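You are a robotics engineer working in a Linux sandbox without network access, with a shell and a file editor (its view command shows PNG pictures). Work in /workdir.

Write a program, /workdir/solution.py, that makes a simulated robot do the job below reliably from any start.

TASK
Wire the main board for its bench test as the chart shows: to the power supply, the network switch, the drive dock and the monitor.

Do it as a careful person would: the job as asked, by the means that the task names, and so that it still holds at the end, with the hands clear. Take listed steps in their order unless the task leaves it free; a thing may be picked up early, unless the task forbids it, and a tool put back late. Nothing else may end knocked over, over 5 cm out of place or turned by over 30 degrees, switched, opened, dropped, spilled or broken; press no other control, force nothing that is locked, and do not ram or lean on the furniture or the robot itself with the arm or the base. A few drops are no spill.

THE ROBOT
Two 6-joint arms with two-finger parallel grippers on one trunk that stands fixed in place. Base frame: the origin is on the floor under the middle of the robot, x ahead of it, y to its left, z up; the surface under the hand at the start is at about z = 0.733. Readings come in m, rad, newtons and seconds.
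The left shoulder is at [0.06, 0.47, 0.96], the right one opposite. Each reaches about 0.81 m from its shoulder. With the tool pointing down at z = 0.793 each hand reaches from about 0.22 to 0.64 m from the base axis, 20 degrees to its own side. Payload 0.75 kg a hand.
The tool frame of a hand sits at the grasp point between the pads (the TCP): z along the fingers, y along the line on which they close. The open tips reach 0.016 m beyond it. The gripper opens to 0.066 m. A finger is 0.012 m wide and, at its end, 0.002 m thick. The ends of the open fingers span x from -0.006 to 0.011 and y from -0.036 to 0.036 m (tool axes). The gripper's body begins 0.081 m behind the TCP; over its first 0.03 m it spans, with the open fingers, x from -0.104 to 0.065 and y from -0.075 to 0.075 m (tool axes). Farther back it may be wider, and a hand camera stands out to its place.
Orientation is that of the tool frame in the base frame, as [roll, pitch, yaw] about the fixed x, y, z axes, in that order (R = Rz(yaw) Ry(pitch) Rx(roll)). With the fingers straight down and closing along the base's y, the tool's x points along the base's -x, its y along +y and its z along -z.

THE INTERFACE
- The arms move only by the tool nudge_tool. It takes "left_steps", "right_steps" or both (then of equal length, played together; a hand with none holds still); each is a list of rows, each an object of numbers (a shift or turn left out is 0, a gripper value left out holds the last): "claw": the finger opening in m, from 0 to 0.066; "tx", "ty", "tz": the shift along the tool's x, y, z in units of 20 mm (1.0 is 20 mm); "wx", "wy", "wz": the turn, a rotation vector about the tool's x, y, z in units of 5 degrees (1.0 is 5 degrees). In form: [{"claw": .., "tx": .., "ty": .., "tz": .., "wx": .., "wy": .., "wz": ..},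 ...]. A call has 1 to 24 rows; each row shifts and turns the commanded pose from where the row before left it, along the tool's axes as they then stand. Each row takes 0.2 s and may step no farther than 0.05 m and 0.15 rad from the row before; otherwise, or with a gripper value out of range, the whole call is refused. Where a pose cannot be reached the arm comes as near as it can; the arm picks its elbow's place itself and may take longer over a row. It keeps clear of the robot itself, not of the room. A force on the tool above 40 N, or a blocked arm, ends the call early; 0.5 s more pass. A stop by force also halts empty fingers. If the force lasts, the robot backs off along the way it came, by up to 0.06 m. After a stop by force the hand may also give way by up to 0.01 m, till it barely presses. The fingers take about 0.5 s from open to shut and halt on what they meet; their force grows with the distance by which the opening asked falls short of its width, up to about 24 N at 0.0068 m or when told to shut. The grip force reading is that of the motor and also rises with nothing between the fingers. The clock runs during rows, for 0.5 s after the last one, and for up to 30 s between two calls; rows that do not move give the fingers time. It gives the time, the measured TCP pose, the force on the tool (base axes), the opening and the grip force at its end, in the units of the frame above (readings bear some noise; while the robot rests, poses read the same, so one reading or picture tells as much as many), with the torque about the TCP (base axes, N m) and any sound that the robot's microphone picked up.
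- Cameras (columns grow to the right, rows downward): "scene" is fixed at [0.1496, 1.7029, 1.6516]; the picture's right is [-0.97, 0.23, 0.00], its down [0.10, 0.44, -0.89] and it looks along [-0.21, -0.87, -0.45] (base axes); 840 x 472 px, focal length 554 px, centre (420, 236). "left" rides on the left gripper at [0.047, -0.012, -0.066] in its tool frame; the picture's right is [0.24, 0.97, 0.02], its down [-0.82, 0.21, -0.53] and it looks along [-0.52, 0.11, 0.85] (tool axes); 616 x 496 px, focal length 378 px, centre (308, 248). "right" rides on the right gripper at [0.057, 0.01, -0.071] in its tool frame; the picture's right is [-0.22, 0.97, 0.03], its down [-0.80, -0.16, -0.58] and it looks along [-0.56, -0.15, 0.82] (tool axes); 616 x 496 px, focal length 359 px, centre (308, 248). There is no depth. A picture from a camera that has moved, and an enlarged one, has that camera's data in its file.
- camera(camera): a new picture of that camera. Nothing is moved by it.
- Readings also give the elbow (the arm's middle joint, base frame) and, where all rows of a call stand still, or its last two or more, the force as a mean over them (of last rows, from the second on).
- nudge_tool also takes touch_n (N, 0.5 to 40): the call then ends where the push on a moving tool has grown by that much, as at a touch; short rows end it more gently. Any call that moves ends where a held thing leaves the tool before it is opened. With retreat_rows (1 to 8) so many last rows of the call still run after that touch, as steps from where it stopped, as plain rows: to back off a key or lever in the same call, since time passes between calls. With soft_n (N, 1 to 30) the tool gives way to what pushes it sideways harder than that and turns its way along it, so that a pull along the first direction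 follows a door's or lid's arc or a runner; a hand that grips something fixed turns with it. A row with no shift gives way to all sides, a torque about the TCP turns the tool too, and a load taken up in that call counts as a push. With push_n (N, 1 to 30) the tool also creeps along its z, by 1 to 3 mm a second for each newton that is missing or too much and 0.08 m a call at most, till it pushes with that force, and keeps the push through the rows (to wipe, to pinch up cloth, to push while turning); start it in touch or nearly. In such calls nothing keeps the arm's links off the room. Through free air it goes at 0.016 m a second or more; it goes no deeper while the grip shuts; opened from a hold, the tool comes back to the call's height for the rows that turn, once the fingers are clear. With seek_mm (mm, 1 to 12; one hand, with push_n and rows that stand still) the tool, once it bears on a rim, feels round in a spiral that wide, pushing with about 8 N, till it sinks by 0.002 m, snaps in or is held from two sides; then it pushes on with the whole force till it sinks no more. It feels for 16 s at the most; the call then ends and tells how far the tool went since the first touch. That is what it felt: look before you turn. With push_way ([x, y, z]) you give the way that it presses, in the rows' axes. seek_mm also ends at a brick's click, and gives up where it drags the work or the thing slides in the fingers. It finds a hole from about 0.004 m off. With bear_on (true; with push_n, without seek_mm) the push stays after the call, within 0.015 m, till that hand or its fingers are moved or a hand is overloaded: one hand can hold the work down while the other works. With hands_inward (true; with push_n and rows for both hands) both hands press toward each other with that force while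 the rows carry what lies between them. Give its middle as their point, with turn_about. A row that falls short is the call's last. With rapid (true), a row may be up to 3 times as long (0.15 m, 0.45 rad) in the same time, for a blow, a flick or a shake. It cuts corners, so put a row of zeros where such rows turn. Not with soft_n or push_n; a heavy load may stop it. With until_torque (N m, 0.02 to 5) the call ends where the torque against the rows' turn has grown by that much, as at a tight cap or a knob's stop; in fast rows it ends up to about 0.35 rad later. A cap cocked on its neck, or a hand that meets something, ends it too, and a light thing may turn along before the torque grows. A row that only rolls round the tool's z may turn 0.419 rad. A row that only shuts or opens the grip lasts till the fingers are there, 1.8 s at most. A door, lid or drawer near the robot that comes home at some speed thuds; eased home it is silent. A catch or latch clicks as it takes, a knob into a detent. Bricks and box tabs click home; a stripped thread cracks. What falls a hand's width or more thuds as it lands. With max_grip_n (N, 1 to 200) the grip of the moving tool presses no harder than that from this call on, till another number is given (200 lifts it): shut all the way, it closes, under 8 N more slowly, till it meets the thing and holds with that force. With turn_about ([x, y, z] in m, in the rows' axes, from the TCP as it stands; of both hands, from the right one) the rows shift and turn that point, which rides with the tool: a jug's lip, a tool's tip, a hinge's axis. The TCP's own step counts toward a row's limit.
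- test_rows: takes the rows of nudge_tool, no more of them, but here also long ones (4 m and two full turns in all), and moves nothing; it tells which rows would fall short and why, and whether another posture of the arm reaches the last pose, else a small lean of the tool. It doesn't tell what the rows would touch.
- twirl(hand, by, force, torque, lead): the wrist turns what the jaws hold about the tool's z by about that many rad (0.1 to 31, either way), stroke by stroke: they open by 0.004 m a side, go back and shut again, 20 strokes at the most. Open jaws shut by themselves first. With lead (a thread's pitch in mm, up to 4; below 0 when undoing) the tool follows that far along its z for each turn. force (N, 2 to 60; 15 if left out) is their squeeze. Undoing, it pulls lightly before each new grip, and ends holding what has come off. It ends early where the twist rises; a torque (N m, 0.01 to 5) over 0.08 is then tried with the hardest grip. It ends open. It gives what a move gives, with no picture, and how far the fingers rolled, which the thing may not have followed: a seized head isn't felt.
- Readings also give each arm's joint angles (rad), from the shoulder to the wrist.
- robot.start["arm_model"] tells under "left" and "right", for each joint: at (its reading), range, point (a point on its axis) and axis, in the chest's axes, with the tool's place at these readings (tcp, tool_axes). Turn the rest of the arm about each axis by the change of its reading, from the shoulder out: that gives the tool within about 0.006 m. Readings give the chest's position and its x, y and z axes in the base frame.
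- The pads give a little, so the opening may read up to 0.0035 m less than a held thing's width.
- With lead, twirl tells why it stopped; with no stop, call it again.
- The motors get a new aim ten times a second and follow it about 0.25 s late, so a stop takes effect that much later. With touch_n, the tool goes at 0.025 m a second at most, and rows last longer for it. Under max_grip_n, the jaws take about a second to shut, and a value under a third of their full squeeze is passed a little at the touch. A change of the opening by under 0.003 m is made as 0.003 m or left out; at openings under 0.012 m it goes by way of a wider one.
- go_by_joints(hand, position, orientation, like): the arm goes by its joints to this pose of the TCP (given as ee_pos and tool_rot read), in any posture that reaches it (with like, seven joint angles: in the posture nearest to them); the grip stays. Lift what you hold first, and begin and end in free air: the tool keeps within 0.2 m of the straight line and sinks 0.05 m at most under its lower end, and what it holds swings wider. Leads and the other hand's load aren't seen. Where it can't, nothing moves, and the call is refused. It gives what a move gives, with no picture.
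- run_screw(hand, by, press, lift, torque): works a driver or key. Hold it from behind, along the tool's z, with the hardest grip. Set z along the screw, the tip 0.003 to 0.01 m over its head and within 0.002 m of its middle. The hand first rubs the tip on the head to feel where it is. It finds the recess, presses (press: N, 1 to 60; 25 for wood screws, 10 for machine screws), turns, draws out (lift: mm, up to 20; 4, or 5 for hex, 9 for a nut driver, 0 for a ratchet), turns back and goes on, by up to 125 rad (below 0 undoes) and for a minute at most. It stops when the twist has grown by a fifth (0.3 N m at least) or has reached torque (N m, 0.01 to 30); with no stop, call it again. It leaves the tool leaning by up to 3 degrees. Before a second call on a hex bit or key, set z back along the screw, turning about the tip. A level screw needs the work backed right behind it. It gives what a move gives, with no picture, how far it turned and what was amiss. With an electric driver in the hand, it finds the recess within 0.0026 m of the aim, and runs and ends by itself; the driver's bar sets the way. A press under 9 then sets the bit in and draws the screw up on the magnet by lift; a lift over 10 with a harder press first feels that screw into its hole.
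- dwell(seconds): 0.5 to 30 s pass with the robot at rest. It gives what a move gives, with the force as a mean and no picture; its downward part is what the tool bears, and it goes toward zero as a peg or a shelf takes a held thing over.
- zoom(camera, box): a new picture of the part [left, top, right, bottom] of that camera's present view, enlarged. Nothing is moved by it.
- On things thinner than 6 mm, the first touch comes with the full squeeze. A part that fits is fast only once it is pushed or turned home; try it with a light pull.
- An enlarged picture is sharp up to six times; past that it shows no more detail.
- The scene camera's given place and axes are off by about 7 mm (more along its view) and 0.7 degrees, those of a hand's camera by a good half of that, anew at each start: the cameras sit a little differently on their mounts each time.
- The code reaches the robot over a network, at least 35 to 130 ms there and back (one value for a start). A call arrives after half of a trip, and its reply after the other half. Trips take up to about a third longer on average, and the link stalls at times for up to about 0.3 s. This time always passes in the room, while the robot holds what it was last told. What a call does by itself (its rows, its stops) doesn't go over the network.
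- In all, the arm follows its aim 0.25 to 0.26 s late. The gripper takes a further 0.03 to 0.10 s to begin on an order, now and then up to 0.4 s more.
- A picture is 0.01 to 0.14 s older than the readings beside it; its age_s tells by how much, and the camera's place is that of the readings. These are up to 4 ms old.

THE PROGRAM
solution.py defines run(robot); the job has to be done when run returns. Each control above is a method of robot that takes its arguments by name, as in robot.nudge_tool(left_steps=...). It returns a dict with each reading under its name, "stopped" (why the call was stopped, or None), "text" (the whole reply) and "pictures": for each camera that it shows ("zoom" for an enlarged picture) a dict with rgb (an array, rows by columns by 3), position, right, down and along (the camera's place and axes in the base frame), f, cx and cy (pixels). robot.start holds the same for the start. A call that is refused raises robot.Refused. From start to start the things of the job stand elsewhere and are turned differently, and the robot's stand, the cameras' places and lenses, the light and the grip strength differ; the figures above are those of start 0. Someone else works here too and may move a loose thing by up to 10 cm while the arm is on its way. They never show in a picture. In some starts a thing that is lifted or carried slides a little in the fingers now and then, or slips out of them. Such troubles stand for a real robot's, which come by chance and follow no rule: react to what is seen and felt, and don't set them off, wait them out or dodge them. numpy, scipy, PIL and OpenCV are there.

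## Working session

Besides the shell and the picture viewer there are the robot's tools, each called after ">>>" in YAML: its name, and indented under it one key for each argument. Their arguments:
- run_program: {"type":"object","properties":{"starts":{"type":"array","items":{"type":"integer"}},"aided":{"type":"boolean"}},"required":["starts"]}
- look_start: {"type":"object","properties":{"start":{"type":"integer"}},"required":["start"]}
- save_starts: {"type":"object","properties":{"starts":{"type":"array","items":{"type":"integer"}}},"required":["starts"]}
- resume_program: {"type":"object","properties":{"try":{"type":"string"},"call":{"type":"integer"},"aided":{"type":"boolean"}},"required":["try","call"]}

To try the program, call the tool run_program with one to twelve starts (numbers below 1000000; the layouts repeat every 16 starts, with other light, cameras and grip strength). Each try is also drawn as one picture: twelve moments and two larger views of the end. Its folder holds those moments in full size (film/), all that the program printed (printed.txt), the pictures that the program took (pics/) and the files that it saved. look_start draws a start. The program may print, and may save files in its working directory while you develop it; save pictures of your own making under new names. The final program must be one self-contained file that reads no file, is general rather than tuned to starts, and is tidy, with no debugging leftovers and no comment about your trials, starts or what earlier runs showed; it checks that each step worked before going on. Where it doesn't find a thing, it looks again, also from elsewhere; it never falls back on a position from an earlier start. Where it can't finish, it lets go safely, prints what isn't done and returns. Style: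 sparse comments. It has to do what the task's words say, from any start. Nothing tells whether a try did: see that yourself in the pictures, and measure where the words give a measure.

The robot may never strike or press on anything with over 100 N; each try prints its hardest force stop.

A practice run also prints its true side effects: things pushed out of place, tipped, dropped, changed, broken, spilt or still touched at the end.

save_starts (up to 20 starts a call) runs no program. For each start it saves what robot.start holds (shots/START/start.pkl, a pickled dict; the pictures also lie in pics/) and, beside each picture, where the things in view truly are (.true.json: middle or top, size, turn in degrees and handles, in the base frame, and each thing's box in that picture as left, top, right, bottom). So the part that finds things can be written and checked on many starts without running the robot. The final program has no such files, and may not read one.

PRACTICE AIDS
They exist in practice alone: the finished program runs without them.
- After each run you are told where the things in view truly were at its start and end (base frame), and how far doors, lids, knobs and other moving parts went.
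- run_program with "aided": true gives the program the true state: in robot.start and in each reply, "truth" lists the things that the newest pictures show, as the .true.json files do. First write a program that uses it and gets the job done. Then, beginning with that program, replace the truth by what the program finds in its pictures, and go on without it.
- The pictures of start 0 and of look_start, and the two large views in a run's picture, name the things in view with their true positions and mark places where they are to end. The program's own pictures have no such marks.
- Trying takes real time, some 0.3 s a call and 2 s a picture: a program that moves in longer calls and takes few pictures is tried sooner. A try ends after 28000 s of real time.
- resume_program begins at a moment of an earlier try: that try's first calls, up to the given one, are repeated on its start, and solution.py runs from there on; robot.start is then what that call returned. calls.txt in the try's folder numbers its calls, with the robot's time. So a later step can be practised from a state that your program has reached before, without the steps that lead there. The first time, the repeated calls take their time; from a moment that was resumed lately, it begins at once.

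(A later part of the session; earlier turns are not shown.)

```bash
cd /workdir && cat src/30_kin.py src/40_bench.py
```

```text
# ---------------------------------------------------------------- arms

COMPLIANCE = 1 / np.array([75.0, 250, 280, 60, 115, 40])  # rad per N m
LEASH = 0.048  # how far the waist may be led ahead of the tool before the arm counts as blocked


class Kinematics:
    """A six-joint arm with a spherical wrist, from the robot's own description of it."""

    def __init__(self, model, chest):
        axes = np.array(model["axis"])
        self.shoulder, elbow, wrist = np.array(model["point"])[[1, 3, 5]] + chest
        self.upper, self.fore = norm(elbow - self.shoulder), norm(wrist - elbow)
        self.hand = norm(np.add(model["tcp"], chest) - wrist)
        out = np.cross(axes[1], [0, 0, 1]) @ (elbow - self.shoulder)
        self.upper_zero = np.arctan2(elbow[2] - self.shoulder[2], out) + model["at"][1]
        self.sense = np.sign(axes[0, 2])
        self.lowest = model["range"][1][1] - 0.005

    def forward(self, q):
        upper, fore = self.upper_zero - q[1], np.pi / 2 - q[1] - q[2]
        swing = turn([0, 0, self.sense * q[0]])
        wrist = swing @ [self.upper * np.cos(upper) + self.fore * np.cos(fore), 0,
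                         self.upper * np.sin(upper) + self.fore * np.sin(fore)]
        M = (swing @ turn([0, -fore, 0]) @ turn([self.sense * q[3], 0, 0]) @ turn([0, q[4], 0])
             @ turn([self.sense * q[5], 0, 0]))
        return frame(M[:, ::-1] * (-1, 1, 1), self.shoulder + wrist + self.hand * M[:, 0])

    def wrist(self, T):
        return T[:3, 3] - self.hand * T[:3, 2] - self.shoulder

    def stretch(self, T):
        return norm(self.wrist(T)) / (self.upper + self.fore)

    def joints(self, T):
        """The posture with the wrist bent downward."""
        w = self.wrist(T)
        d, a, b = norm(w), self.upper, self.fore
        azimuth, rise = np.arctan2(w[1], w[0]), np.arcsin(w[2] / d)
        upper = rise + np.arccos(np.clip((a * a + d * d - b * b) / (2 * a * d), -1, 1))
        fore = rise - np.arccos(np.clip((b * b + d * d - a * a) / (2 * b * d), -1, 1))
        M = (turn([0, 0, azimuth]) @ turn([0, -fore, 0])).T @ np.c_[T[:3, 2], T[:3, 1], -T[:3, 0]]
        lift = self.upper_zero - upper
        roll, twist = np.arctan2(M[1, 0], -M[2, 0]), np.arctan2(M[0, 1], M[0, 2])
        return np.array([self.sense * azimuth, lift, np.pi / 2 - lift - fore, self.sense * roll,
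                         np.arccos(np.clip(M[0, 0], -1, 1)), self.sense * (wrap(roll + twist) - roll)])

    def jacobian(self, q):
        """Shift and turn of the tool, in its own axes, per turn of each joint."""
        T = self.forward(q)
        return np.array([offset(T, self.forward(q + d)) for d in 1e-5 * np.eye(6)]).T / 1e-5

    def route(self, a, b, step):
        """Postures from a to b that keep the TCP on a straight line."""
        start, end = self.forward(a)[:3, 3], self.forward(b)[:3, 3]
        n = int(max(norm(end - start) / step, abs(b - a).max() / (4 * step))) + 1
        postures = []
        for u in np.arange(1, n + 1) / n:
            q = a + u * (b - a)
            for _ in range(2):
                J = self.jacobian(q)[:3, :3]
                miss = apply(inv(self.forward(q)), start + u * (end - start))
                q[:3] += np.linalg.solve(J.T @ J + 1e-3 * np.eye(3), J.T @ miss)
            postures.append(q)
        return postures


def tool_turn(heading, pitch):
    """Fingers pointing down and, by pitch, forward along the heading; the camera is behind them."""
    return turn([0, 0, heading]) @ turn([0, -pitch, 0]) @ np.diag([-1.0, 1, -1])


@functools.cache
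def hand_points(opening):
    """Points on the hand, in tool axes, with the fingers this many mm apart."""
    points = []
    for z in (15, 8, 0, -10, -20, -35, -50, -65, -80):
        up = min(15 - z, 65)
        for x in np.linspace(-2.2 - 0.35 * up, 7.8 + 0.25 * up, 3):
            points += [(x, side * (opening / 2 + y), z) for side in (1, -1) for y in (0, 2 + min(0.42 * up, 22))]
    for box in ([(-24, 24), (-75, 75), (-103, -81)], [(-30, 42), (-32, 32), (-230, -100)],
                [(-118, -30), (-28, 28), (-137, -99)]):
        points += itertools.product(*(np.linspace(a, b, int((b - a) / 25) + 2) for a, b in box))
    return np.array(points) * MM


def as_row(d):
    return dict(zip(("tx", "ty", "tz", "wx", "wy", "wz"), np.r_[d[:3] / 0.02, d[3:] / (5 * DEG)].tolist()))


class Arm:
    """One arm with its camera. Poses given and returned are true ones, not those that the motors read."""

    def __init__(self, robot, hand):
        self.robot, self.hand, self.reply = robot, hand, robot.start
        self.kin = Kinematics(robot.start["arm_model"][hand], np.array(robot.start["chest position"]))
        self.take(robot.start)
        self.command = self.read
        self.lens = View(robot.start["pictures"][hand])
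        self.given_mount = inv(self.read) @ self.lens.pose
        self.errors = np.zeros(13)  # six joint offsets, shoulder sag, camera mount
        self.drag = np.zeros((2, 6))  # correction of the lag, for falling and rising joints
        self.command_known = False
        self.other = None

    def take(self, reply):
        self.reply = reply
        self.read = frame(Rotation.from_euler("xyz", reply[self.hand + "_tool_rot"]).as_matrix(),
                          reply[self.hand + "_ee_pos"])
        self.q = self.kin.joints(self.read)
        self.width = reply[self.hand + "_gripper_width"]
        self.force = np.array(reply[self.hand + "_force"])

    def reach(self, q):
        return self.kin.upper * np.cos(self.kin.upper_zero - q[1]) + self.kin.fore * np.sin(q[1] + q[2])

    def misread(self, q):
        return self.errors[:6] + np.eye(6)[1] * self.errors[6] * self.reach(q)

    def true_pose(self, q):
        return self.kin.forward(q + self.misread(q))

    def posture(self, T):
        q = self.kin.joints(T)
        return q - self.misread(q - self.misread(q))

    @property
    def pose(self):
        return self.true_pose(self.q)

    @property
    def mount(self):
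        return moved(self.given_mount, self.errors[7:])

    def lag(self, q, way):
        """Where each joint comes to rest against its command, by weight and friction, after moving this way."""
        r = self.reach(q)
        sag = np.array([0, 0.045 * r, 0.0065, 0, 0.002, 0])
        friction = np.array([0.0028, 0.002 + 0.026 * r, 0.0075, 0.002, 0.0035, 0.0025])
        return sag - way * friction + self.drag.mean(axis=0) + way * (self.drag[1] - self.drag[0]) / 2

    def jump(self, T):
        """A move by joints through free air; it also makes the commanded pose known again."""
        q = self.posture(T)
        T = self.kin.forward(q)
        self.take(self.robot.go_by_joints(
            hand=self.hand, position=T[:3, 3].tolist(), like=np.insert(q, 2, 0).tolist(),
            orientation=Rotation.from_matrix(T[:3, :3]).as_euler("xyz").tolist()))
        self.command, self.command_known = T, True

    def play(self, commands):
        """Sends joint commands as rows. False if the robot stopped on the way."""
        rows = []
        for q in commands:
            goal = self.kin.forward(q)
            d = offset(self.command, goal)
            for left in range(int(max(norm(d[:3]) / 0.045, norm(d[3:]) / 0.14)) + 1, 0, -1):
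                d = offset(self.command, goal) / left
                rows.append(as_row(d))
                self.command = moved(self.command, d)
        for k in range(0, len(rows), 24):
            self.take(self.robot.nudge_tool(**{self.hand + "_steps": rows[k:k + 24]}))
            if self.reply["stopped"] or "out of reach" in self.reply["text"]:
                self.other.take(self.reply)
                for arm in (self, self.other) if self.reply["stopped"] else (self,):
                    spring = COMPLIANCE * (arm.levers(arm.q) @ arm.force) * (not self.reply["stopped"])
                    arm.command, arm.command_known = arm.kin.forward(arm.q - arm.lag(arm.q, 0) - spring), False
                return False
        return True

    def move(self, *poses, step=0.02, free=True):
        """Goes through the poses, leading each joint by its lag, which moves through free air refine."""
        q, way, commands = self.q, np.zeros(6), []
        for T in poses:
            for ahead in self.kin.route(q, self.posture(T), step):
                way = np.clip(way + (ahead - q) / 0.0006, -1, 1)
                q = ahead
                commands.append(q - self.lag(q, way))
        q0 = self.q  #D
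        if not self.play(commands):
            return False
        TRACE.append(("move", self.hand, q0, q, way, commands[-1], self.q, free, self.command_known, len(TAP.calls) if TAP else 0))  #D
        if free and self.command_known:
            miss = np.clip(self.q - q, -0.005, 0.005) * (abs(way) == 1)
            self.drag = np.clip(self.drag + miss * np.where([way < 0, way > 0], 0.4, 0.15), -0.012, 0.012)
        return True

    def settle(self, T, within, tries=4):
        drag = self.drag
        for _ in range(tries):
            d = offset(self.pose, T)
            if norm(d[:3]) < within and norm(d[3:]) < 15 * within:
                break
            self.move(T, step=0.01)
        if norm(offset(self.pose, T)[:3]) > 2 * within:
            self.drag = drag

    def levers(self, q):
        """Joint torques per force at the fingertips (base axes)."""
        J = self.kin.jacobian(q)
        return (J[:3].T + np.cross(J[3:].T, FINGERTIP)) @ self.kin.forward(q)[:3, :3].T

    def bear(self, T, force, way, wiggles=(), onward=0.0015):
        """Aims at T against a load, after leaning with each of the further forces in turn.

        Returns how much more force along the way was needed, or None if stopped.
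        """
        q = self.posture(T)
        levers = self.levers(q)
        round_waist, most = levers[0] / norm(levers[0]), LEASH / COMPLIANCE[0] / max(norm(levers[0]), 0.5) ** 2
        force = force + round_waist * (np.clip(force @ round_waist, -most, most) - force @ round_waist)
        loads = [(force + extra, np.clip(levers @ extra / 0.3, -1, 1)) for extra in wiggles for _ in range(2)]
        loads.append((force, np.clip((self.posture(frame(p=onward * way) @ T) - self.q) / 0.0012, -1, 1)))
        commands = [q - self.lag(q, sense) + COMPLIANCE * (levers @ load) for load, sense in loads]
        if min(map(self.room, commands)) < 0 or abs(q[5]) > 3.08 or not self.play(commands):
            return None
        lever = levers @ way
        return lever @ (q - self.q) / (lever @ (COMPLIANCE * lever))

    def relax(self):
        self.play([self.q - self.lag(self.q, 0)])

    def room(self, q):
        """How far the shoulder is from its stop, or the elbow from being straight."""
        return min(self.kin.lowest - q[1], self.kin.upper_zero + q[2] - np.pi / 2 - 0.16)

    def strain(self, T):
        """A cost for working at T; infinite if the arm cannot."""
        q, lens = self.posture(T), (T @ self.given_mount)[:3, 3] - self.kin.shoulder
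        if lens[0] < 0.165 and lens[2] < -0.1:  # the camera would meet the robot's base plate
            return np.inf
        if self.room(q) < 0.03 or q[2] > 2.9 or not 0.1 < q[4] < 2.1 or abs(q[3]) > 2.4 or abs(q[5]) > 2.95:
            return np.inf
        return float(3 * ramp(self.room(q), 0.2, 0.03) ** 2 + 3 * ramp(self.kin.stretch(T), 0.92, 0.99) ** 2
                     + 5 * ramp(q[4], 0.4, 0.1) ** 2 + ramp(abs(q[3]), 1.5, 2.4) + 6 * ramp(q[2], 2.5, 2.9) ** 2)

    def body(self, T, opening):
        lens = self.mount[:3, 3] + 0.013 * np.vstack([np.eye(3), -np.eye(3)])
        return apply(T, np.vstack([hand_points(round(opening / MM)), lens]))

    def forearm(self, T):
        q = self.kin.joints(T)
        elbow = turn([0, 0, self.kin.sense * q[0]]) @ turn([0, q[1] - self.kin.upper_zero, 0])[:, 0] * self.kin.upper
        return self.kin.shoulder + np.linspace(elbow, self.kin.wrist(T), 12)

    def claw(self, opening):
        self.take(self.robot.nudge_tool(**{self.hand + "_steps": [{"claw": float(opening)}] * 2}))

    def picture(self, reply, name):
        view = View(reply["pictures"][name])
        self.q = view.q = self.kin.joints(view.pose @ inv(self.given_mount))
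        view.arm, view.pose, view.opening = self, self.pose @ self.mount, self.width
        return view

    def look(self, points=None, margin=25):
        """A picture, enlarged about these points if any are given."""
        if points is None:
            return self.picture(self.robot.camera(camera=self.hand), self.hand)
        size = np.array(self.lens.grey.shape[::-1])
        uv = np.clip(self.lens.project(inv(self.pose @ self.mount), points), 0, size)
        half = size / 2 * np.clip(((np.ptp(uv, axis=0) + 2 * margin) / size).max(), 1 / 5, 1)
        middle = np.clip((uv.min(axis=0) + uv.max(axis=0)) / 2, half, size - half)
        box = np.r_[middle - half, middle + half].round().astype(int).tolist()
        return self.picture(self.robot.zoom(camera=self.hand, box=box), "zoom")


# ---------------------------------------------------------------- what stands and lies on the bench

# Viewpoints of the left hand, mirrored for the right: x, y, z, heading, pitch.
SURVEY = [(0.38, 0.46, 0.93, -42, 22), (0.33, 0.36, 0.93, -7, 10), (0.29, 0.24, 0.92, -7, 34),
          (0.33, 0.20, 0.93, -7, 8), (0.37, 0.16, 0.92, 40, 28), (0.33, 0.05, 0.93, -7, 8),
          (0.36, 0.10, 0.90, -40, 28), (0.30, 0.02, 0.90, -7, 36)]
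REST = (0.30, 0.42, 0.99, 0, 0)
Sighting = namedtuple("Sighting", "view name pose weight")


def viewpoint(arm, x, y, z, heading, pitch):
    side = SIDE[arm.hand]
    return frame(tool_turn(side * heading * DEG, pitch * DEG), (x, side * y, z))


class Bench:
    def __init__(self, robot):
        self.arms = [Arm(robot, hand) for hand in SIDE]
        self.arms[0].other, self.arms[1].other = self.arms[::-1]
        self.table, self.scale = 0.733, 1.0
        self.panels, self.tips, self.views, self.sightings = {}, {}, [], []
        self.mat = self.mat_half = None
        self.plugged = set()

    def in_view(self, view, T):
        return scaled(inv(view.pose) @ T, 1 / self.scale)

    def in_room(self, view, T):
        return view.pose @ scaled(T, self.scale)

    def standing(self, T):
        return upright((*T[:2, 3], self.table + SOCKET_Z * MM * self.scale), heading_of(T))

    def socket(self, name, colour):
        return self.panels[name] @ shift(y=sockets_of(name)[colour] * MM * self.scale)

    def faces(self, view, name):
        T = self.in_view(view, self.panels[name])
        return view.inside(view.project(T, (0, 0, 0))) and T[:3, 0] @ T[:3, 3] > 0.5 * norm(T[:3, 3])

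    def find_panels(self, views):
        views = sorted(views, key=lambda view: -view.pose[2, 2])
        for swing in (0, 20, -20, 40, -40):
            for view in views:
                for name in set(PANELS) - set(self.panels):
                    ahead = np.arctan2(view.pose[1, 2], view.pose[0, 2])
                    fit = search_panel(view, name, self.table, [ahead + swing * DEG])
                    if fit:
                        self.panels[name] = self.standing(self.in_room(view, fit[0]))

    def sight_panels(self):
        known = {(s.view, s.name) for s in self.sightings}
        for view, (name, panel) in itertools.product(self.views, self.panels.items()):
            if (view, name) not in known and self.faces(view, name):
                if fit := search_panel(view, name, self.table, [heading_of(panel)]):
                    J = view.jacobian(*fit[:2]).reshape(-1, 6)
                    scatter = np.diag([0.0004 + 0.002 * fit[0][2, 3]] * 3 + [0.003] * 3) ** 2
                    weight = np.linalg.inv(np.linalg.cholesky(0.25 ** 2 * np.linalg.inv(J.T @ J) + scatter))
                    self.sightings.append(Sighting(view, name, fit[0], weight))

    def find_fingers(self, arm, views):
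        bright = np.percentile([view.rgb.max(axis=2) for view in views], 80, axis=0).astype(np.float32)
        T, quality = fit_fingers(arm.lens, bright, inv(arm.given_mount), OPEN)
        if quality > 0.6:
            self.tips[arm] = apply(T, FINGERTIP)

    def calibrate(self):
        """Fits the arms' errors, the table's height, the scale and the panels' places to all sightings."""
        names = list(self.panels)
        usual = np.r_[[0.02] * 3, [0.04] * 3, 0.02, [0.005] * 3, [0.007] * 3]

        def misfit(x):
            self.arms[0].errors, self.arms[1].errors = x[:26].reshape(2, 13) * usual
            self.table, self.scale = x[26:28]
            for name, (px, py, heading) in zip(names, x[28:].reshape(-1, 3)):
                self.panels[name] = self.standing(upright((px, py, 0), heading))
            for view in self.views:
                view.pose = view.arm.true_pose(view.q) @ view.arm.mount
            seen = [s.weight @ offset(s.pose, self.in_view(s.view, self.panels[s.name])) for s in self.sightings]
            seen = [e / (1 + (norm(e) / 5) ** 2) ** 0.4 for e in seen]
            tips = [(apply(arm.mount, tip) - FINGERTIP) / (0.3 * MM) for arm, tip in self.tips.items()]
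            return np.concatenate([x[:26], [(self.scale - 1) / 0.1], *tips, *seen])

        places = [(*T[:2, 3], heading_of(T)) for T in self.panels.values()]
        misfit(least_squares(misfit, np.r_[np.zeros(26), self.table, self.scale, np.ravel(places)],
                             x_scale="jac", max_nfev=60, ftol=1e-5).x)

    def survey(self):
        """Looks over the bench, again from elsewhere if a device is missed or none is seen by both hands."""
        for arm in self.arms:
            arm.jump(viewpoint(arm, *REST))
        for change in ((0, 0, 0, 0, 0), (-0.04, 0.1, 0, 12, 0), (-0.02, 0.05, 0.02, -15, 5)):
            views = []
            for arm in self.arms:
                for spot in SURVEY:
                    arm.move(viewpoint(arm, *np.add(spot, change)), step=0.03)
                    views.append(arm.look())
                self.find_fingers(arm, views[-len(SURVEY):])
                arm.move(viewpoint(arm, *REST), step=0.03)
            self.views += views
            self.find_panels(views)
            for _ in range(2 * bool(self.panels)):
                self.sight_panels()
                self.calibrate()
                self.find_panels(views)
            note("survey", self.table / MM, self.scale * 100, Counter(s.view.arm.hand[0] + s.name for s in self.sightings).most_common(), len(self.tips))  #D
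            note({name: xyh(T) for name, T in self.panels.items()})  #D
            if len(self.panels) == len(PANELS) < len({(s.view.arm, s.name) for s in self.sightings}):
                break
        return len(self.panels) == len(PANELS)

    def find_mat(self):
        """Finds the mat, along whose back the rail runs, by the bare wood at its sides."""
        x, y = np.arange(0.3, 0.5, 0.004)[:, None], np.arange(-0.7, 0.7, 0.002)
        spots = np.dstack(np.broadcast_arrays(x, y, self.table))
        wood, seen = 0, 1e-3
        for view in self.views:
            uv = view.project(inv(view.pose), spots)
            rgb = (sample(view.rgb, uv) + 12) / (self.mat_colour(view) + 12)
            lit = view.inside(uv) & (rgb.max(axis=2) > 0.6)
            wood, seen = wood + lit * ramp(rgb[..., 0] / rgb[..., 2], 1.6, 2.4), seen + lit
        outer = [apply(self.panels[name], (0.065, 0, 0)) for name in ("supply", "monitor")]
        options = []
        for slope in np.arange(-0.3, 0.3, 0.01):
            profile = np.mean([np.interp(y + slope * at, y, row) for at, row in zip(x, wood / seen)], axis=0)
            rise = np.convolve(profile, [1] * 6 + [0] + [-1] * 6, "same")
            edges = [side * rise * (abs(y + slope * p[0] - p[1] - 0.05 * side) < 0.09) for side, p in zip((1, -1), outer)]
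            options.append((sum(map(max, edges)), np.arctan(slope), *y[np.argmax(edges, axis=1)]))
        _, heading, left, right = max(options)
        self.mat, self.mat_half = upright((0, (left + right) / 2, 0), heading), (left - right) / 2 * np.cos(heading)
        note("mat", _, xyh(self.mat), self.mat_half / MM)  #D

    def at_rail(self, name):
        """About where a device comes to stand if it is pushed back against the rail."""
        backs = {other: apply(inv(self.mat) @ T, np.outer((1, -1), (0, 0.5, 0)) * size + (size[0], 0, 0))
                 for other, T in self.panels.items() for size in [np.array(PANELS[other].size) * MM * self.scale]}
        rail = max(corners[:, 0].max() for corners in backs.values()) + 0.008
        return self.mat @ shift(rail - 130 * MM * self.scale, backs[name][:, 1].mean(), self.panels[name][2, 3])

    def clearance(self, points, without=None):
        """Distance of each point from the nearest device or plugged-in plug; below 0 inside it."""
        gaps = []
        for name in set(self.panels) - {without}:
            x, y, z = np.moveaxis(apply(inv(self.panels[name]), points) / (MM * self.scale), -1, 0)
            boxes = [(*box, 0) for box in SOLIDS[name]]
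            boxes += [(-48, 0, middle, CHART[colour].body[1] / 2, SOCKET_Z + 7, SOCKET_Z - 7)
                      for colour, middle in sockets_of(name).items() if (name, colour) in self.plugged]
            for front, back, middle, half, top, bottom in boxes:
                d = np.stack([np.maximum(front - x, x - back), abs(y - middle) - half,
                              np.maximum(z + SOCKET_Z - top, bottom - SOCKET_Z - z)])
                gaps.append(np.linalg.norm(np.maximum(d, 0), axis=0) + np.minimum(d.max(axis=0), 0))
        return np.min(gaps, axis=0) * MM * self.scale

    def in_sight(self, view, points):
        rays = points + np.linspace(0, 0.8, 25)[:, None, None] * (view.pose[:3, 3] - points)
        return self.clearance(rays).min(axis=0, initial=1) > 0

    def mat_colour(self, view):
        spots = np.vstack([apply(panel, [(x, y, 0) for x in np.arange(-0.25, 0, 0.012)
                                         for y in np.linspace(-0.5, 0.5, 12) * PANELS[name].size[1] * MM])
                           for name, panel in self.panels.items()])
        spots[:, 2] = self.table
        uv = view.project(inv(view.pose), spots)
        uv = uv[view.inside(uv) & self.in_sight(view, spots)].astype(int)
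        rgb = view.rgb[uv[:, 1], uv[:, 0]] if len(uv) > 30 else view.rgb[:200:4, ::4].reshape(-1, 3)
        return np.median(rgb[rgb.max(axis=1) >= 0.6 * np.percentile(rgb.max(axis=1), 75)], axis=0)

    def loose_plugs(self, views, colour):
        """The plugs of a colour that lie on the table in these views, the surest first, and doubtful ones."""
        def allowed(points):
            x, y, _ = apply(inv(self.mat), points * s).T
            return (x < back) & (abs(y) < self.mat_half + 0.08) & self.in_sight(view, points * s)

        s, seen = self.scale, []
        back = max(offset(self.mat, panel)[0] for panel in self.panels.values()) + 0.06
        for view in views:
            if colour not in view.plugs:
                mask = colour_masks(view, self.mat_colour(view))[colour]
                view.plugs[colour] = lying_plugs(view, scaled(view.pose, 1 / s), self.table / s, colour, mask, allowed,
                                                 tilted=view not in self.views)
            seen += [(max(quality - 0.45, 0.01), scaled(T, s)) for T, quality in view.plugs[colour]]
        plugs = []
        for weight, T in sorted(seen, key=lambda item: -item[0]):
            same = [plug for plug in plugs if norm(middle_of(plug[1]) - middle_of(T)) < 0.013]
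            if not same:
                plugs.append([weight, T])
            elif T[:3, 0] @ same[0][1][:3, 0] > 0.9:
                same[0][0] += weight
        note(colour, [("%.2f" % w, xyh(T)) for w, T in plugs])  #D
        plugs.sort(key=lambda item: -item[0])
        return [T for weight, T in plugs if weight > 0.12], [T for weight, T in plugs if weight <= 0.12]
```

```bash
cd /workdir && sed -n 1,450p src/50_job.py
```

```text
# ---------------------------------------------------------------- the job

UP = np.array([0.0, 0.0, 1.0])
End = namedtuple("End", "name colour")
Grasp = namedtuple("Grasp", "cost arm grip opening squared")
Hold = namedtuple("Hold", "arm pose panel force")
ENDS = [End(name, colour) for colour in ("yellow", "blue", "red", "white") for name in ("board", CHART[colour].device)]
# The outer leads have to cross the inner ones to reach the board; they go on top.
CROSSES = {End("board", "red"): "yellow", End("board", "white"): "blue"}
SLIDING = (2, 0.7, 0.05, 0.1, 0.05, 0.5)  # slack of a plug that can only have moved lengthwise
MOUTH = 3.2 * MM  # a tip that is in no deeper than this is not yet guided by its socket


class Setback(Exception):
    """A step did not work; the plug is tried afresh."""


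def raised(T, height):
    return shift(z=height) @ T


def levelled(T):
    return upright(T[:3, 3], heading_of(T))


def apart(A, B):
    return norm(middle_of(A) - middle_of(B))


def spin(angle):
    return frame(turn([angle, 0, 0]))


def unspun(held):
    """A held plug's frame, turned about its axis so that y lies along the line on which the fingers close."""
    return held @ spin(np.arctan2(held[1, 2], held[1, 1]))


class Job(Bench):
    def __init__(self, robot):
        super().__init__(robot)
        self.refused = robot.Refused
        self.loose = {}  # where the plug for each socket was last seen lying
        self.ajar = {}  # pose, against its socket, of a plug that sticks there but is not home
        self.homes, self.trails = {}, {}  # where each device stood at first, and the way that it slid
        self.tries, self.fumbles, self.shifted = Counter(), Counter(), Counter()
        self.carrier = self.held = self.pressing = None
        self.unseen = 0.0  # how far the device being pushed has gone since it was last seen
        self.chance = np.random.default_rng(0)

    # ------------------------------------------------------------ moving about

    def gap_to_other(self, arm, T, opening, its_pose=None):
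        other = arm.other
        its_pose = other.pose if its_pose is None else its_pose
        if norm(its_pose[:3, 3] - T[:3, 3]) > 0.5:
            return 0.2
        mine = ((arm.body(T, opening), 0), (arm.forearm(T), 0.04))
        its = ((other.body(its_pose, other.width), 0), (other.forearm(its_pose), 0.04))
        return min(cKDTree(a).query(b)[0].min() - ra - rb for a, ra in mine for b, rb in its)

    def gap(self, arm, T, opening, without=None):
        body = arm.body(T, opening)
        if arm is self.carrier:
            body = np.vstack([body, around(T @ self.held, (12, -40), (-8, 8), (-6,))])
        return min(self.clearance(body, without).min(), self.clearance(arm.forearm(T), without).min() - 0.035)

    def path(self, arm, poses, step):
        postures = [arm.kin.joints(T) for T in [arm.pose, *poses]]
        return [arm.kin.forward(q) for a, b in itertools.pairwise(postures) for q in arm.kin.route(a, b, step)]

    def travel(self, arm, goal, step=0.025):
        """Goes to the goal, by a higher or nearer way if the straight one passes something too closely."""
        def lifted(T, height, back):
            return shift(-back, 0, max(0, self.table + height - T[2, 3])) @ T

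        best = (-1, None)
        for height, back in ((0, 0), (0.1, 0.02), (0.14, 0.04), (0.1, 0.08), (0.19, 0.04), (0.19, 0.1), (0.26, 0.08)):
            way = [lifted(arm.pose, height, back), lifted(goal, height, back), goal] if height else [goal]
            gaps = [min(self.gap(arm, T, arm.width), self.gap_to_other(arm, T, arm.width))
                    for T in [arm.pose, *self.path(arm, way, 0.03)]]
            best = max(best, (min(gaps), way), key=lambda item: item[0])
            if min(gaps) > min(0.018, gaps[0] - 0.002, gaps[-1] - 0.002):
                break
        if height:  #D
            note("travel", arm.hand, height, back, best[0] / MM)  #D
        if arm is self.carrier:
            self.tow(arm, best[1])
        elif not arm.move(*best[1], step=step):
            raise Setback("the arm was stopped on its way")

    def tow(self, arm, poses, stretch=0.022):
        """Moves a held plug in short stretches; the soft arm falls behind at once if a lead is caught."""
        for T in self.path(arm, poses, stretch):
            start = arm.pose
            if not arm.move(T, step=0.012, free=False):
                raise Setback("the arm was stopped on its way")
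            if norm((T - arm.pose)[:2, 3]) > 0.003:  #D
                note("  tow", (T - arm.pose)[:3, 3] / MM, (T - start)[:3, 3] / MM)  #D
            if norm((T - arm.pose)[:2, 3]) > 0.006:
                arm.move(start, free=False)
                raise Setback("a lead is caught")

    def rest(self, arm):
        goal = viewpoint(arm, *REST)
        if norm(arm.pose[:3, 3] - goal[:3, 3]) > 0.04:
            self.travel(arm, goal, 0.035)
            arm.command_known = False
        if not arm.command_known:
            with suppress(arm.robot.Refused):
                arm.jump(goal)

    # ------------------------------------------------------------ looking

    def overlook(self, arm, point, heading, pitch, distance):
        """Takes a picture with the point in the part of the view that the fingers leave free."""
        R = tool_turn(heading, pitch)
        ray = arm.mount[:3, :3] @ [0, -0.25, 0.97]
        T = frame(R, point - R @ (arm.mount[:3, 3] + distance * ray))
        opening = arm.width if arm is self.carrier else OPEN
        for _ in range(40):
            far = arm.kin.stretch(T) > 0.85
            if not (far and arm.strain(T) > 4) and self.gap(arm, T, opening) > 0.02:
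                break
            T = shift(-0.007, 0.007 * SIDE[arm.hand] * far, 0.005) @ T
        self.rest(arm.other)
        self.travel(arm, T)
        if arm.width < opening - 0.004:
            arm.claw(opening)
        return arm.look()

    def nearer_arm(self, point):
        return self.arms[int(point[1] < 0)]

    def loose_ends(self, colour):
        ends = [end for end in ENDS if end.colour == colour and end not in self.plugged and end not in self.ajar]
        return sorted(ends, key=lambda end: self.socket(*end)[1, 3])

    def allot(self, colour, plugs):
        """Gives each loose plug of a lead its socket, so that the lead does not cross itself."""
        ends = self.loose_ends(colour)
        plugs = plugs[:len(ends)]
        if len(plugs) < len(ends):
            return False
        left = np.cross(UP, sum(T[:3, 0] for T in plugs) + (0.3, 0, 0))
        self.loose.update(zip(ends, sorted(plugs, key=lambda T: apply(T, (-0.06, 0, 0)) @ left)))
        return True

    def find_plug(self, end):
        known = self.loose.get(end)
        near = apply(self.socket(*end), (-0.12, 0, -0.04)) if known is None else middle_of(known)
        spots = [apply(self.socket(*e), (-back, side, -0.04)) for e in ENDS if e.name != "board" or e in CROSSES
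                 for back, side in ((0.06, 0), (0.18, 0.06), (0.18, -0.06))]
        spots.sort(key=lambda spot: norm(spot - near))
        spots, visited, views, doubtful = [near, near, *spots], [], [], []
        for k in range(16):
            hints = [p for p in map(middle_of, doubtful)
                     if norm(p - near) < 0.15 and all(norm(p - spot) > 0.02 for spot in visited)]
            spot = hints[0] if hints else spots.pop(0)
            visited.append(spot)
            arm = self.nearer_arm(spot)
            heading = -SIDE[arm.hand] * (10, 40, -15)[(k + self.tries[end] - 1) % 3] * DEG
            views.append(self.overlook(arm, spot, heading, 0, 0.24))
            plugs, doubtful = self.loose_plugs(views, end.colour)
            if self.allot(end.colour, plugs):
                return self.loose[end]
            if any(k > 5 or (known is not None and apart(T, known) < 0.012) for T in plugs):
                break
        if not plugs:
            raise Setback("its plug was not found")
        self.loose[end] = min(plugs, key=lambda T: norm(middle_of(T) - near))
        return self.loose[end]

    def find_panel(self, arm, name):
        """Looks for a device that is not where it was."""
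        last = self.panels[name]
        for side, swing, distance in ((0, 0, 0.3), (0, -0.5, 0.28), (0.09, 0, 0.3), (-0.09, 0, 0.3), (0, 0, 0.38)):
            heading = np.clip(heading_of(last) + SIDE[arm.hand] * swing, -0.7, 0.7)
            view = self.overlook(arm, apply(last, (0, side, 0)), heading, 25 * DEG, distance)
            fit = search_panel(view, name, self.table, heading_of(last) + np.array([0, 15, -15, 30, -30]) * DEG, 0.3)
            if fit:
                self.panels[name] = self.standing(self.in_room(view, fit[0]))
                note("found again", name, mmdeg(offset(last, self.panels[name])))  #D
                return
        raise Setback(f"the {name} was not found")

    def measure_panel(self, view, name):
        """Fits a panel that is about where it was. Returns the number of its marks that were seen."""
        guess, slack = self.in_view(view, self.standing(self.panels[name])), (20, 20, 2, 0.4, 0.4, 5)
        fit = fit_panel(view, name, guess, 12, slack) or fit_panel(view, name, guess, 26, slack)
        if not fit:
            return 0
        note("  panel", len(fit[1]), mmdeg(offset(self.standing(self.panels[name]), self.in_room(view, fit[0]))))  #D
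        self.panels[name] = self.in_room(view, fit[0])
        return len(fit[1])

    def follow_panel(self, view, name, along, turning):
        """Updates a panel, mostly hidden by the hand, that stayed or else went along with the hand."""
        last = levelled(self.panels[name])
        fits = [fit_panel(view, name, self.in_view(view, frame(p=d) @ last), 4, (3, 3, 0.3, 0.3, 0.3, turning), 2)
                for d in [(0, 0, 0), (*along[:2], 0)][:1 + (norm(along) > 0.0015)]]
        fit = max(filter(None, fits), key=lambda fit: len(fit[1]), default=None)
        if fit:
            self.panels[name] = self.in_room(view, fit[0])
        self.marks = len(fit[1]) if fit else 0  #D
        return bool(fit)

    def see_held(self, view, colour, slack, rear_only=False):
        """The plug's pose in the hand, or None if it is not seen there."""
        arm = view.arm
        if arm.width < 0.6 * CHART[colour].body[1] * MM:
            raise Setback("the plug slipped out of the fingers")
        guess = unspun(self.held) if colour == "red" else self.held
        T, quality = fit_plug(view, colour, self.in_view(view, arm.pose @ guess), slack, self.scale,
                              rear_only=rear_only, gripped=True)
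        self.quality = quality  #D
        return inv(arm.pose) @ self.in_room(view, T) @ inv(guess) @ self.held if quality > 0.4 else None

    def measure_held(self, view, colour):
        held = self.see_held(view, colour, (4, 1, 4, 0.7, 8, 0.7))
        if held is None:
            raise Setback("the plug is not seen in the fingers")
        note("  in hand", self.quality, mmdeg(offset(self.held, held)))  #D
        self.held = held

    def marks_in_sight(self, arm, end, plug, grip):
        """Corners of a panel's marks that the fingers and the plugs leave in sight, with the held plug at this pose."""
        marks = panel_image(end.name, 0.5)[2]
        corners = [(0, y + a * w, z + b * h) for y, z, w, h in marks for a in (-1.2, 0, 1.2) for b in (-0.8, 0.8)]
        points = apply(self.panels[end.name], np.array(corners) * MM * self.scale)
        camera, opening = plug @ grip @ arm.mount, (CHART[end.colour].body[1] * self.scale - 1) * MM
        hidden = behind_fingers(arm.mount, opening, apply(inv(camera), points))
        hidden |= ~arm.lens.inside(arm.lens.project(inv(camera), points))
        rays = points + np.linspace(0, 0.9, 30)[:, None, None] * (camera[:3, 3] - points)
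        for T in [plug] + [self.socket(*other) for other in self.plugged]:
            x, y, z = abs(np.moveaxis(apply(inv(T @ shift(-0.015)), rays), -1, 0)) / MM
            hidden |= ((x < 16) & (y < 10) & (z < 7) | (x < 70) & (y < 5) & (z < 6)).any(axis=0)
        return points.reshape(-1, 6, 3)[~hidden.reshape(-1, 6).any(axis=1)]

    def close_up(self, arm, end):
        plug, socket = arm.pose @ self.held, self.socket(*end)
        marks = self.marks_in_sight(arm, end, plug, inv(self.held))
        marks = sorted(marks, key=lambda mark: norm(mark[2] - socket[:3, 3]))
        return arm.look(np.vstack([around(plug, (-42, 0), (-12, 12), (0,)), around(socket, (0,), (-55, 55), (-38, 25)),
                                   *marks[:9]]), 10)

    # ------------------------------------------------------------ choosing

    def in_the_way(self, end, plug):
        """How much a lying plug would be shut in by this end's plug and lead, once they are plugged in."""
        x, y, _ = apply(inv(self.socket(*end)), middle_of(plug)) / MM
        return ramp(abs(y) - np.interp(-x, (70, 95, 140, 170), (52, 32, 28, -10)), 10, -10)

    def next_end(self, limit):
        def trouble(end):
            others = [T for other, T in self.loose.items() if other != end]
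            low, high = sorted((self.socket(*end)[1, 3], self.loose.get(end, self.socket(*end))[1, 3]))
            return (3 * sum(self.in_the_way(end, T) for T in others) + sum(low < T[1, 3] < high for T in others)
                    + 30 * any(other.colour == CROSSES.get(end) for other in todo) + 2 * (self.tries[end] // 3))

        todo = [end for end in ENDS if end not in self.plugged and self.tries[end] < limit]
        return min(todo, key=trouble, default=None)

    def grip_on(self, colour, pitch, skew=0.0):
        """The tool's pose in the frame of a plug that it holds by the sides."""
        R = tool_turn(skew, pitch)
        height = 1.5 + 5 * np.sin(abs(pitch)) - CHART[colour].body[2] * self.scale / 2
        back = (17 + 4 * ramp(pitch, 18 * DEG, 8 * DEG)) * self.scale
        return frame(R, np.array([-back, 0, height]) * MM - R @ FINGERTIP)

    def grasps(self, colour, plug):
        width = CHART[colour].body[1] * MM * self.scale
        options = []
        pitches = range(-10, 41 if colour == "red" else 46, 5)
        for arm, pitch, skew in itertools.product(self.arms, pitches, (0, 15, -15, 30, -30)):
            grip = self.grip_on(colour, pitch * DEG, skew * DEG)
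            T, opening = plug @ grip, width + 0.011 + 0.0003 * abs(skew)
            cost = arm.strain(T) + abs(skew) / 8 + ((pitch - 20) / 15) ** 2
            if cost < np.inf and arm.strain(raised(T, 0.06)) < np.inf and (T @ arm.mount)[2, 3] > self.table + 0.028:
                gap = min(self.gap(arm, raised(T, height), opening) for height in (0, 0.02, 0.04))
                if gap > 0.001:
                    cost += 3 * ramp(gap, 0.01, 0)
                    options.append(Grasp(cost, arm, grip, opening, self.grip_on(colour, pitch * DEG)))
        return sorted(options, key=lambda grasp: grasp.cost)[:30]

    def plugging_cost(self, arm, end, grip):
        socket, opening = self.socket(*end), CHART[end.colour].body[1] * MM + 0.006
        cost = arm.strain(socket @ shift(0.008) @ grip) + 0.5 * arm.strain(socket @ shift(-0.045) @ grip)
        if cost == np.inf or (gap := self.gap(arm, socket @ grip, opening)) < 0.001:
            return np.inf
        last = self.at_rail(end.name) @ inv(self.panels[end.name]) @ socket @ grip
        if_it_slides = min(arm.strain(last), 8) + 8 * ramp(self.gap(arm, last, opening, end.name), 0.008, 0)
        held_down = end.name == "board" and SIDE[arm.hand] * CHART[end.colour].board_y > -50
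        blind = ramp(len(self.marks_in_sight(arm, end, socket, grip)), 6, 2)
        return cost + 3 * ramp(gap, 0.008, 0) + 4 * blind + if_it_slides * (0.2 if held_down else 0.8)

    def best_spin(self, arm, end, grip):
        """The round plug goes in any way round, so the hand may lean to its own side. Returns cost and angle."""
        angles = -SIDE[arm.hand] * np.arange(0, 46 if end.colour == "red" else 1, 15) * DEG
        return min((self.plugging_cost(arm, end, spin(angle) @ grip) + 5 * abs(angle), angle) for angle in angles)

    def lying(self, colour, point, heading):
        return upright((*point[:2], self.table + CHART[colour].body[2] / 2 * MM * self.scale), heading)

    def crowding(self, end, place, sockets):
        nearest = min((apart(place, T) for other, T in self.loose.items() if other != end), default=1)
        room = self.clearance(around(place, (10, -15), (0,), (12,))).min()
        return (5 * ramp(nearest, 0.06, 0.03) + 10 * ramp(room, 0.025, 0.005)
                + 6 * sum(self.in_the_way(other, place) for other in sockets if other != end))

    def plans_to_plug(self, end, plug):
        """Grasps that serve for plugging in, and those with a place from which the plug is taken anew."""
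        grasps = self.grasps(end.colour, plug)
        plans = [(g.cost + self.best_spin(g.arm, end, g.squared)[0], g, None) for g in grasps]
        if end not in self.ajar and all(plan[0] > 7 for plan in plans):
            socket = self.socket(*end)
            finals = [(arm, self.grip_on(end.colour, p * DEG)) for arm in self.arms for p in range(5, 50, 5)]
            finals = [(self.best_spin(arm, end, grip)[0], arm, grip) for arm, grip in finals]
            for back, side, swing in itertools.product((0.07, 0.1, 0.13), (0, 0.03, -0.03), (0, 0.3, -0.3)):
                place = self.lying(end.colour, apply(socket, (-back, side, 0)), heading_of(socket) + swing)
                then = min(cost + arm.strain(place @ grip) for cost, arm, grip in finals) + abs(swing)
                then += 5 * apart(place, plug) + self.crowding(end, place, self.plugged) + 5 * (1 + self.shifted[end])
                plans += [(g.cost + g.arm.strain(place @ g.squared) + then, g, place) for g in grasps[:6]]
        return plans

    def plans_to_clear(self, end, plug):
        """Grasps with a place where the plug is out of the way of the other leads."""
        grasps, plans = self.grasps(end.colour, plug)[:6], []
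        outward = self.socket(CHART[end.colour].device if end in CROSSES else end.name, end.colour)[1, 3]
        for back, side in itertools.product((0, 0.025, 0.05, 0.075), np.arange(-0.12, 0.121, 0.012)):
            place = self.lying(end.colour, plug[:2, 3] + (-back, side), heading_of(plug) / 2)
            cost = self.crowding(end, place, set(ENDS) - set(CROSSES) | self.plugged)
            cost += 25 * apart(place, plug) + 20 * abs(place[1, 3] - outward)
            plans += [(g.cost + g.arm.strain(place @ g.squared) + cost, g, place) for g in grasps]
        return plans

    def choose(self, end, plans):
        """The cheapest plan; after failures, others get their turn."""
        spread = 2 * max(0, self.tries[end] - 2)
        cost, grasp, place = min(plans, key=lambda plan: plan[0] + spread * self.chance.random(),
                                 default=(np.inf, None, None))
        if cost == np.inf:
            raise Setback("the plug lies where it cannot be taken")
        note("plan", grasp.arm.hand, "cost", cost, "pitch", np.arccos(-grasp.grip[2, 2]) / DEG,  #D
             "open", grasp.opening / MM, "place " + xyh(place) if place is not None else "")  #D
        return grasp, place

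    # ------------------------------------------------------------ taking and laying down

    def refit_lying(self, arm, colour, plug):
        """The pose of a lying plug from close by, without its roll, which the closing fingers undo."""
        view, s = arm.look(around(plug, (-50, 20), (-22, 22), (0,))), self.scale
        slack = (5, 5, 5, 0.1 if colour == "red" else 6, 5, 8)
        mask = colour_masks(view, self.mat_colour(view))[colour]
        fits = [fit_plug(view, colour, self.in_view(view, plug), slack, s, 4, mask=mask)]
        if fits[0][1] < 0.85:
            fits.append(fit_tilted(view, scaled(view.pose, 1 / s), self.table / s, colour, mask, scaled(plug, 1 / s), s))
            fits.append(fit_plug(view, colour, fits[1][0], slack, s, mask=mask))
        T, quality = max(fits, key=lambda fit: fit[1])
        found = self.in_room(view, T)
        note("  lying", quality, mmdeg(offset(plug, found)))  #D
        if quality < 0.45:
            raise Setback("the plug is no longer where it was seen")
        middle, flat = middle_of(found), found[2, 2] > np.cos(4 * DEG)
        above = middle[2] - self.lying(colour, middle, 0)[2, 3] if flat else foot_of(colour, found, s) - self.table
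        if above < 0.003 * flat:
            ray = middle - view.pose[:3, 3]
            middle = middle - ray * (above - np.clip(above / 2, -0.0005, 0.0005)) / ray[2]
        pitch = 0 if flat else -np.arcsin(found[2, 0])
        return upright(middle, heading_of(found)) @ frame(turn([0, pitch, 0])) @ shift(15 * MM)

    def hover(self, grasp, plug):
        self.rest(grasp.arm.other)
        grasp.arm.claw(grasp.opening)
        self.travel(grasp.arm, raised(plug @ grasp.grip, 0.07))
        grasp.arm.move(raised(plug @ grasp.grip, 0.04))

    def close_on(self, grasp, colour, plug):
        arm = grasp.arm
        arm.settle(plug @ grasp.grip, 1.2 * MM, 3)
        note("  down", mmdeg(offset(plug, arm.pose @ inv(grasp.grip))))  #D
        if arm.pose[2, 3] - (plug @ grasp.grip)[2, 3] > 0.0045:
            raise Setback("the fingers did not get down beside the plug")
        arm.claw(0)
        across = apply(inv(arm.pose), middle_of(plug)) * (1, 0, 1)
        axis = (arm.pose[:3, :3].T @ plug[:3, 0]) * (1, 0, 1)
        axis /= norm(axis)
        self.carrier = arm
        self.held = frame(np.c_[axis, (0, 1, 0), np.cross(axis, (0, 1, 0))], across) @ shift(15 * MM)
        note("  width", arm.width / MM - CHART[colour].body[1] * self.scale)  #D
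        if not -2.3 < arm.width / MM - CHART[colour].body[1] * self.scale < 0.5:
            raise Setback("the fingers did not close on the plug's sides")

    def draw_out(self, end, plug):
        """Draws a plug that is hard to get at into the open, by its lead."""
        view = self.overlook(self.nearer_arm(plug[:3, 3]), apply(plug, (-0.04, 0, 0)),
                             np.clip(heading_of(plug), -0.7, 0.7), 0, 0.24)
        plugs = [T for T in sum(self.loose_plugs([view], end.colour), []) if apart(T, plug) < 0.05]
        plug, options = plugs[0] if plugs else plug, []
        spots = trace_lead(view, colour_masks(view, self.mat_colour(view)), end.colour, plug, self.table + 3 * MM)
        for (spot, crowded), arm, pitch in itertools.product(spots, self.arms, (-10, 5, 20)):
            R, back = tool_turn(heading_of(spot), pitch * DEG), (spot - plug)[:2, 3]
            T = frame(R, spot[:3, 3] - 2.5 * MM * UP - R @ FINGERTIP)
            goal = shift(*back * 0.06 / norm(back), 0.008) @ T
            gap = min(self.gap(arm, pose, 0.026) for pose in (T, raised(T, 0.03), goal))
            cost = arm.strain(T) + arm.strain(goal) + 60 * crowded + 25 * abs(norm(back) - 0.08)
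            if gap > 0.004 and cost < np.inf:
                options.append((cost + self.chance.random(), Grasp(cost, arm, np.eye(4), 0.026, None), T, goal))
        if not options:
            raise Setback("its lead cannot be taken")
        _, grasp, T, goal = min(options, key=lambda option: option[0])
        arm = grasp.arm
        note("draw out", arm.hand, grasp.cost, xyh(plug), T[:3, 3] / MM, goal[:3, 3] / MM)  #D
        self.hover(grasp, T)
        arm.settle(T, 1.2 * MM, 2)
        arm.claw(0.002)
        note("  cord", arm.width / MM, (arm.pose - T)[:3, 3] / MM)  #D
        try:
            if arm.width < 0.003:
                raise Setback("the fingers missed the lead")
            self.loose[end] = shift(*(goal - T)[:2, 3]) @ plug
            self.tow(arm, [raised(T, 0.008), goal], 0.01)
        finally:
            self.let_go(arm)

    def pick(self, end, planner):
        """Finds and lifts the plug. Returns the arm and, unless it can be plugged in like this, a place for it."""
        plug = self.find_plug(end)
        self.fumbles[end] += 1
        best = min((grasp.cost for grasp in self.grasps(end.colour, plug)), default=np.inf)
        if best == np.inf or self.fumbles[end] % 3 == int(best > 9):
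            self.draw_out(end, plug)
            plug = self.find_plug(end)
        for _ in range(3):
            grasp, place = self.choose(end, planner(end, plug))
            self.hover(grasp, plug)
            before, plug = plug, self.refit_lying(grasp.arm, end.colour, plug)
            if apart(before, plug) < 0.012 and norm(offset(before, plug)[3:]) < 10 * DEG:
                break
        arm = grasp.arm
        for _ in range(3):
            arm.settle(raised(plug @ grasp.grip, 0.017), 1.5 * MM)
            before, plug = plug, self.refit_lying(arm, end.colour, plug)
            if apart(before, plug) < 0.003:
                break
        self.close_on(grasp, end.colour, plug)
        arm.move(raised(arm.pose, 0.03), step=0.01)
        self.measure_held(arm.look(around(arm.pose @ self.held, (-45, 10), (-15, 15), (0,))), end.colour)
```

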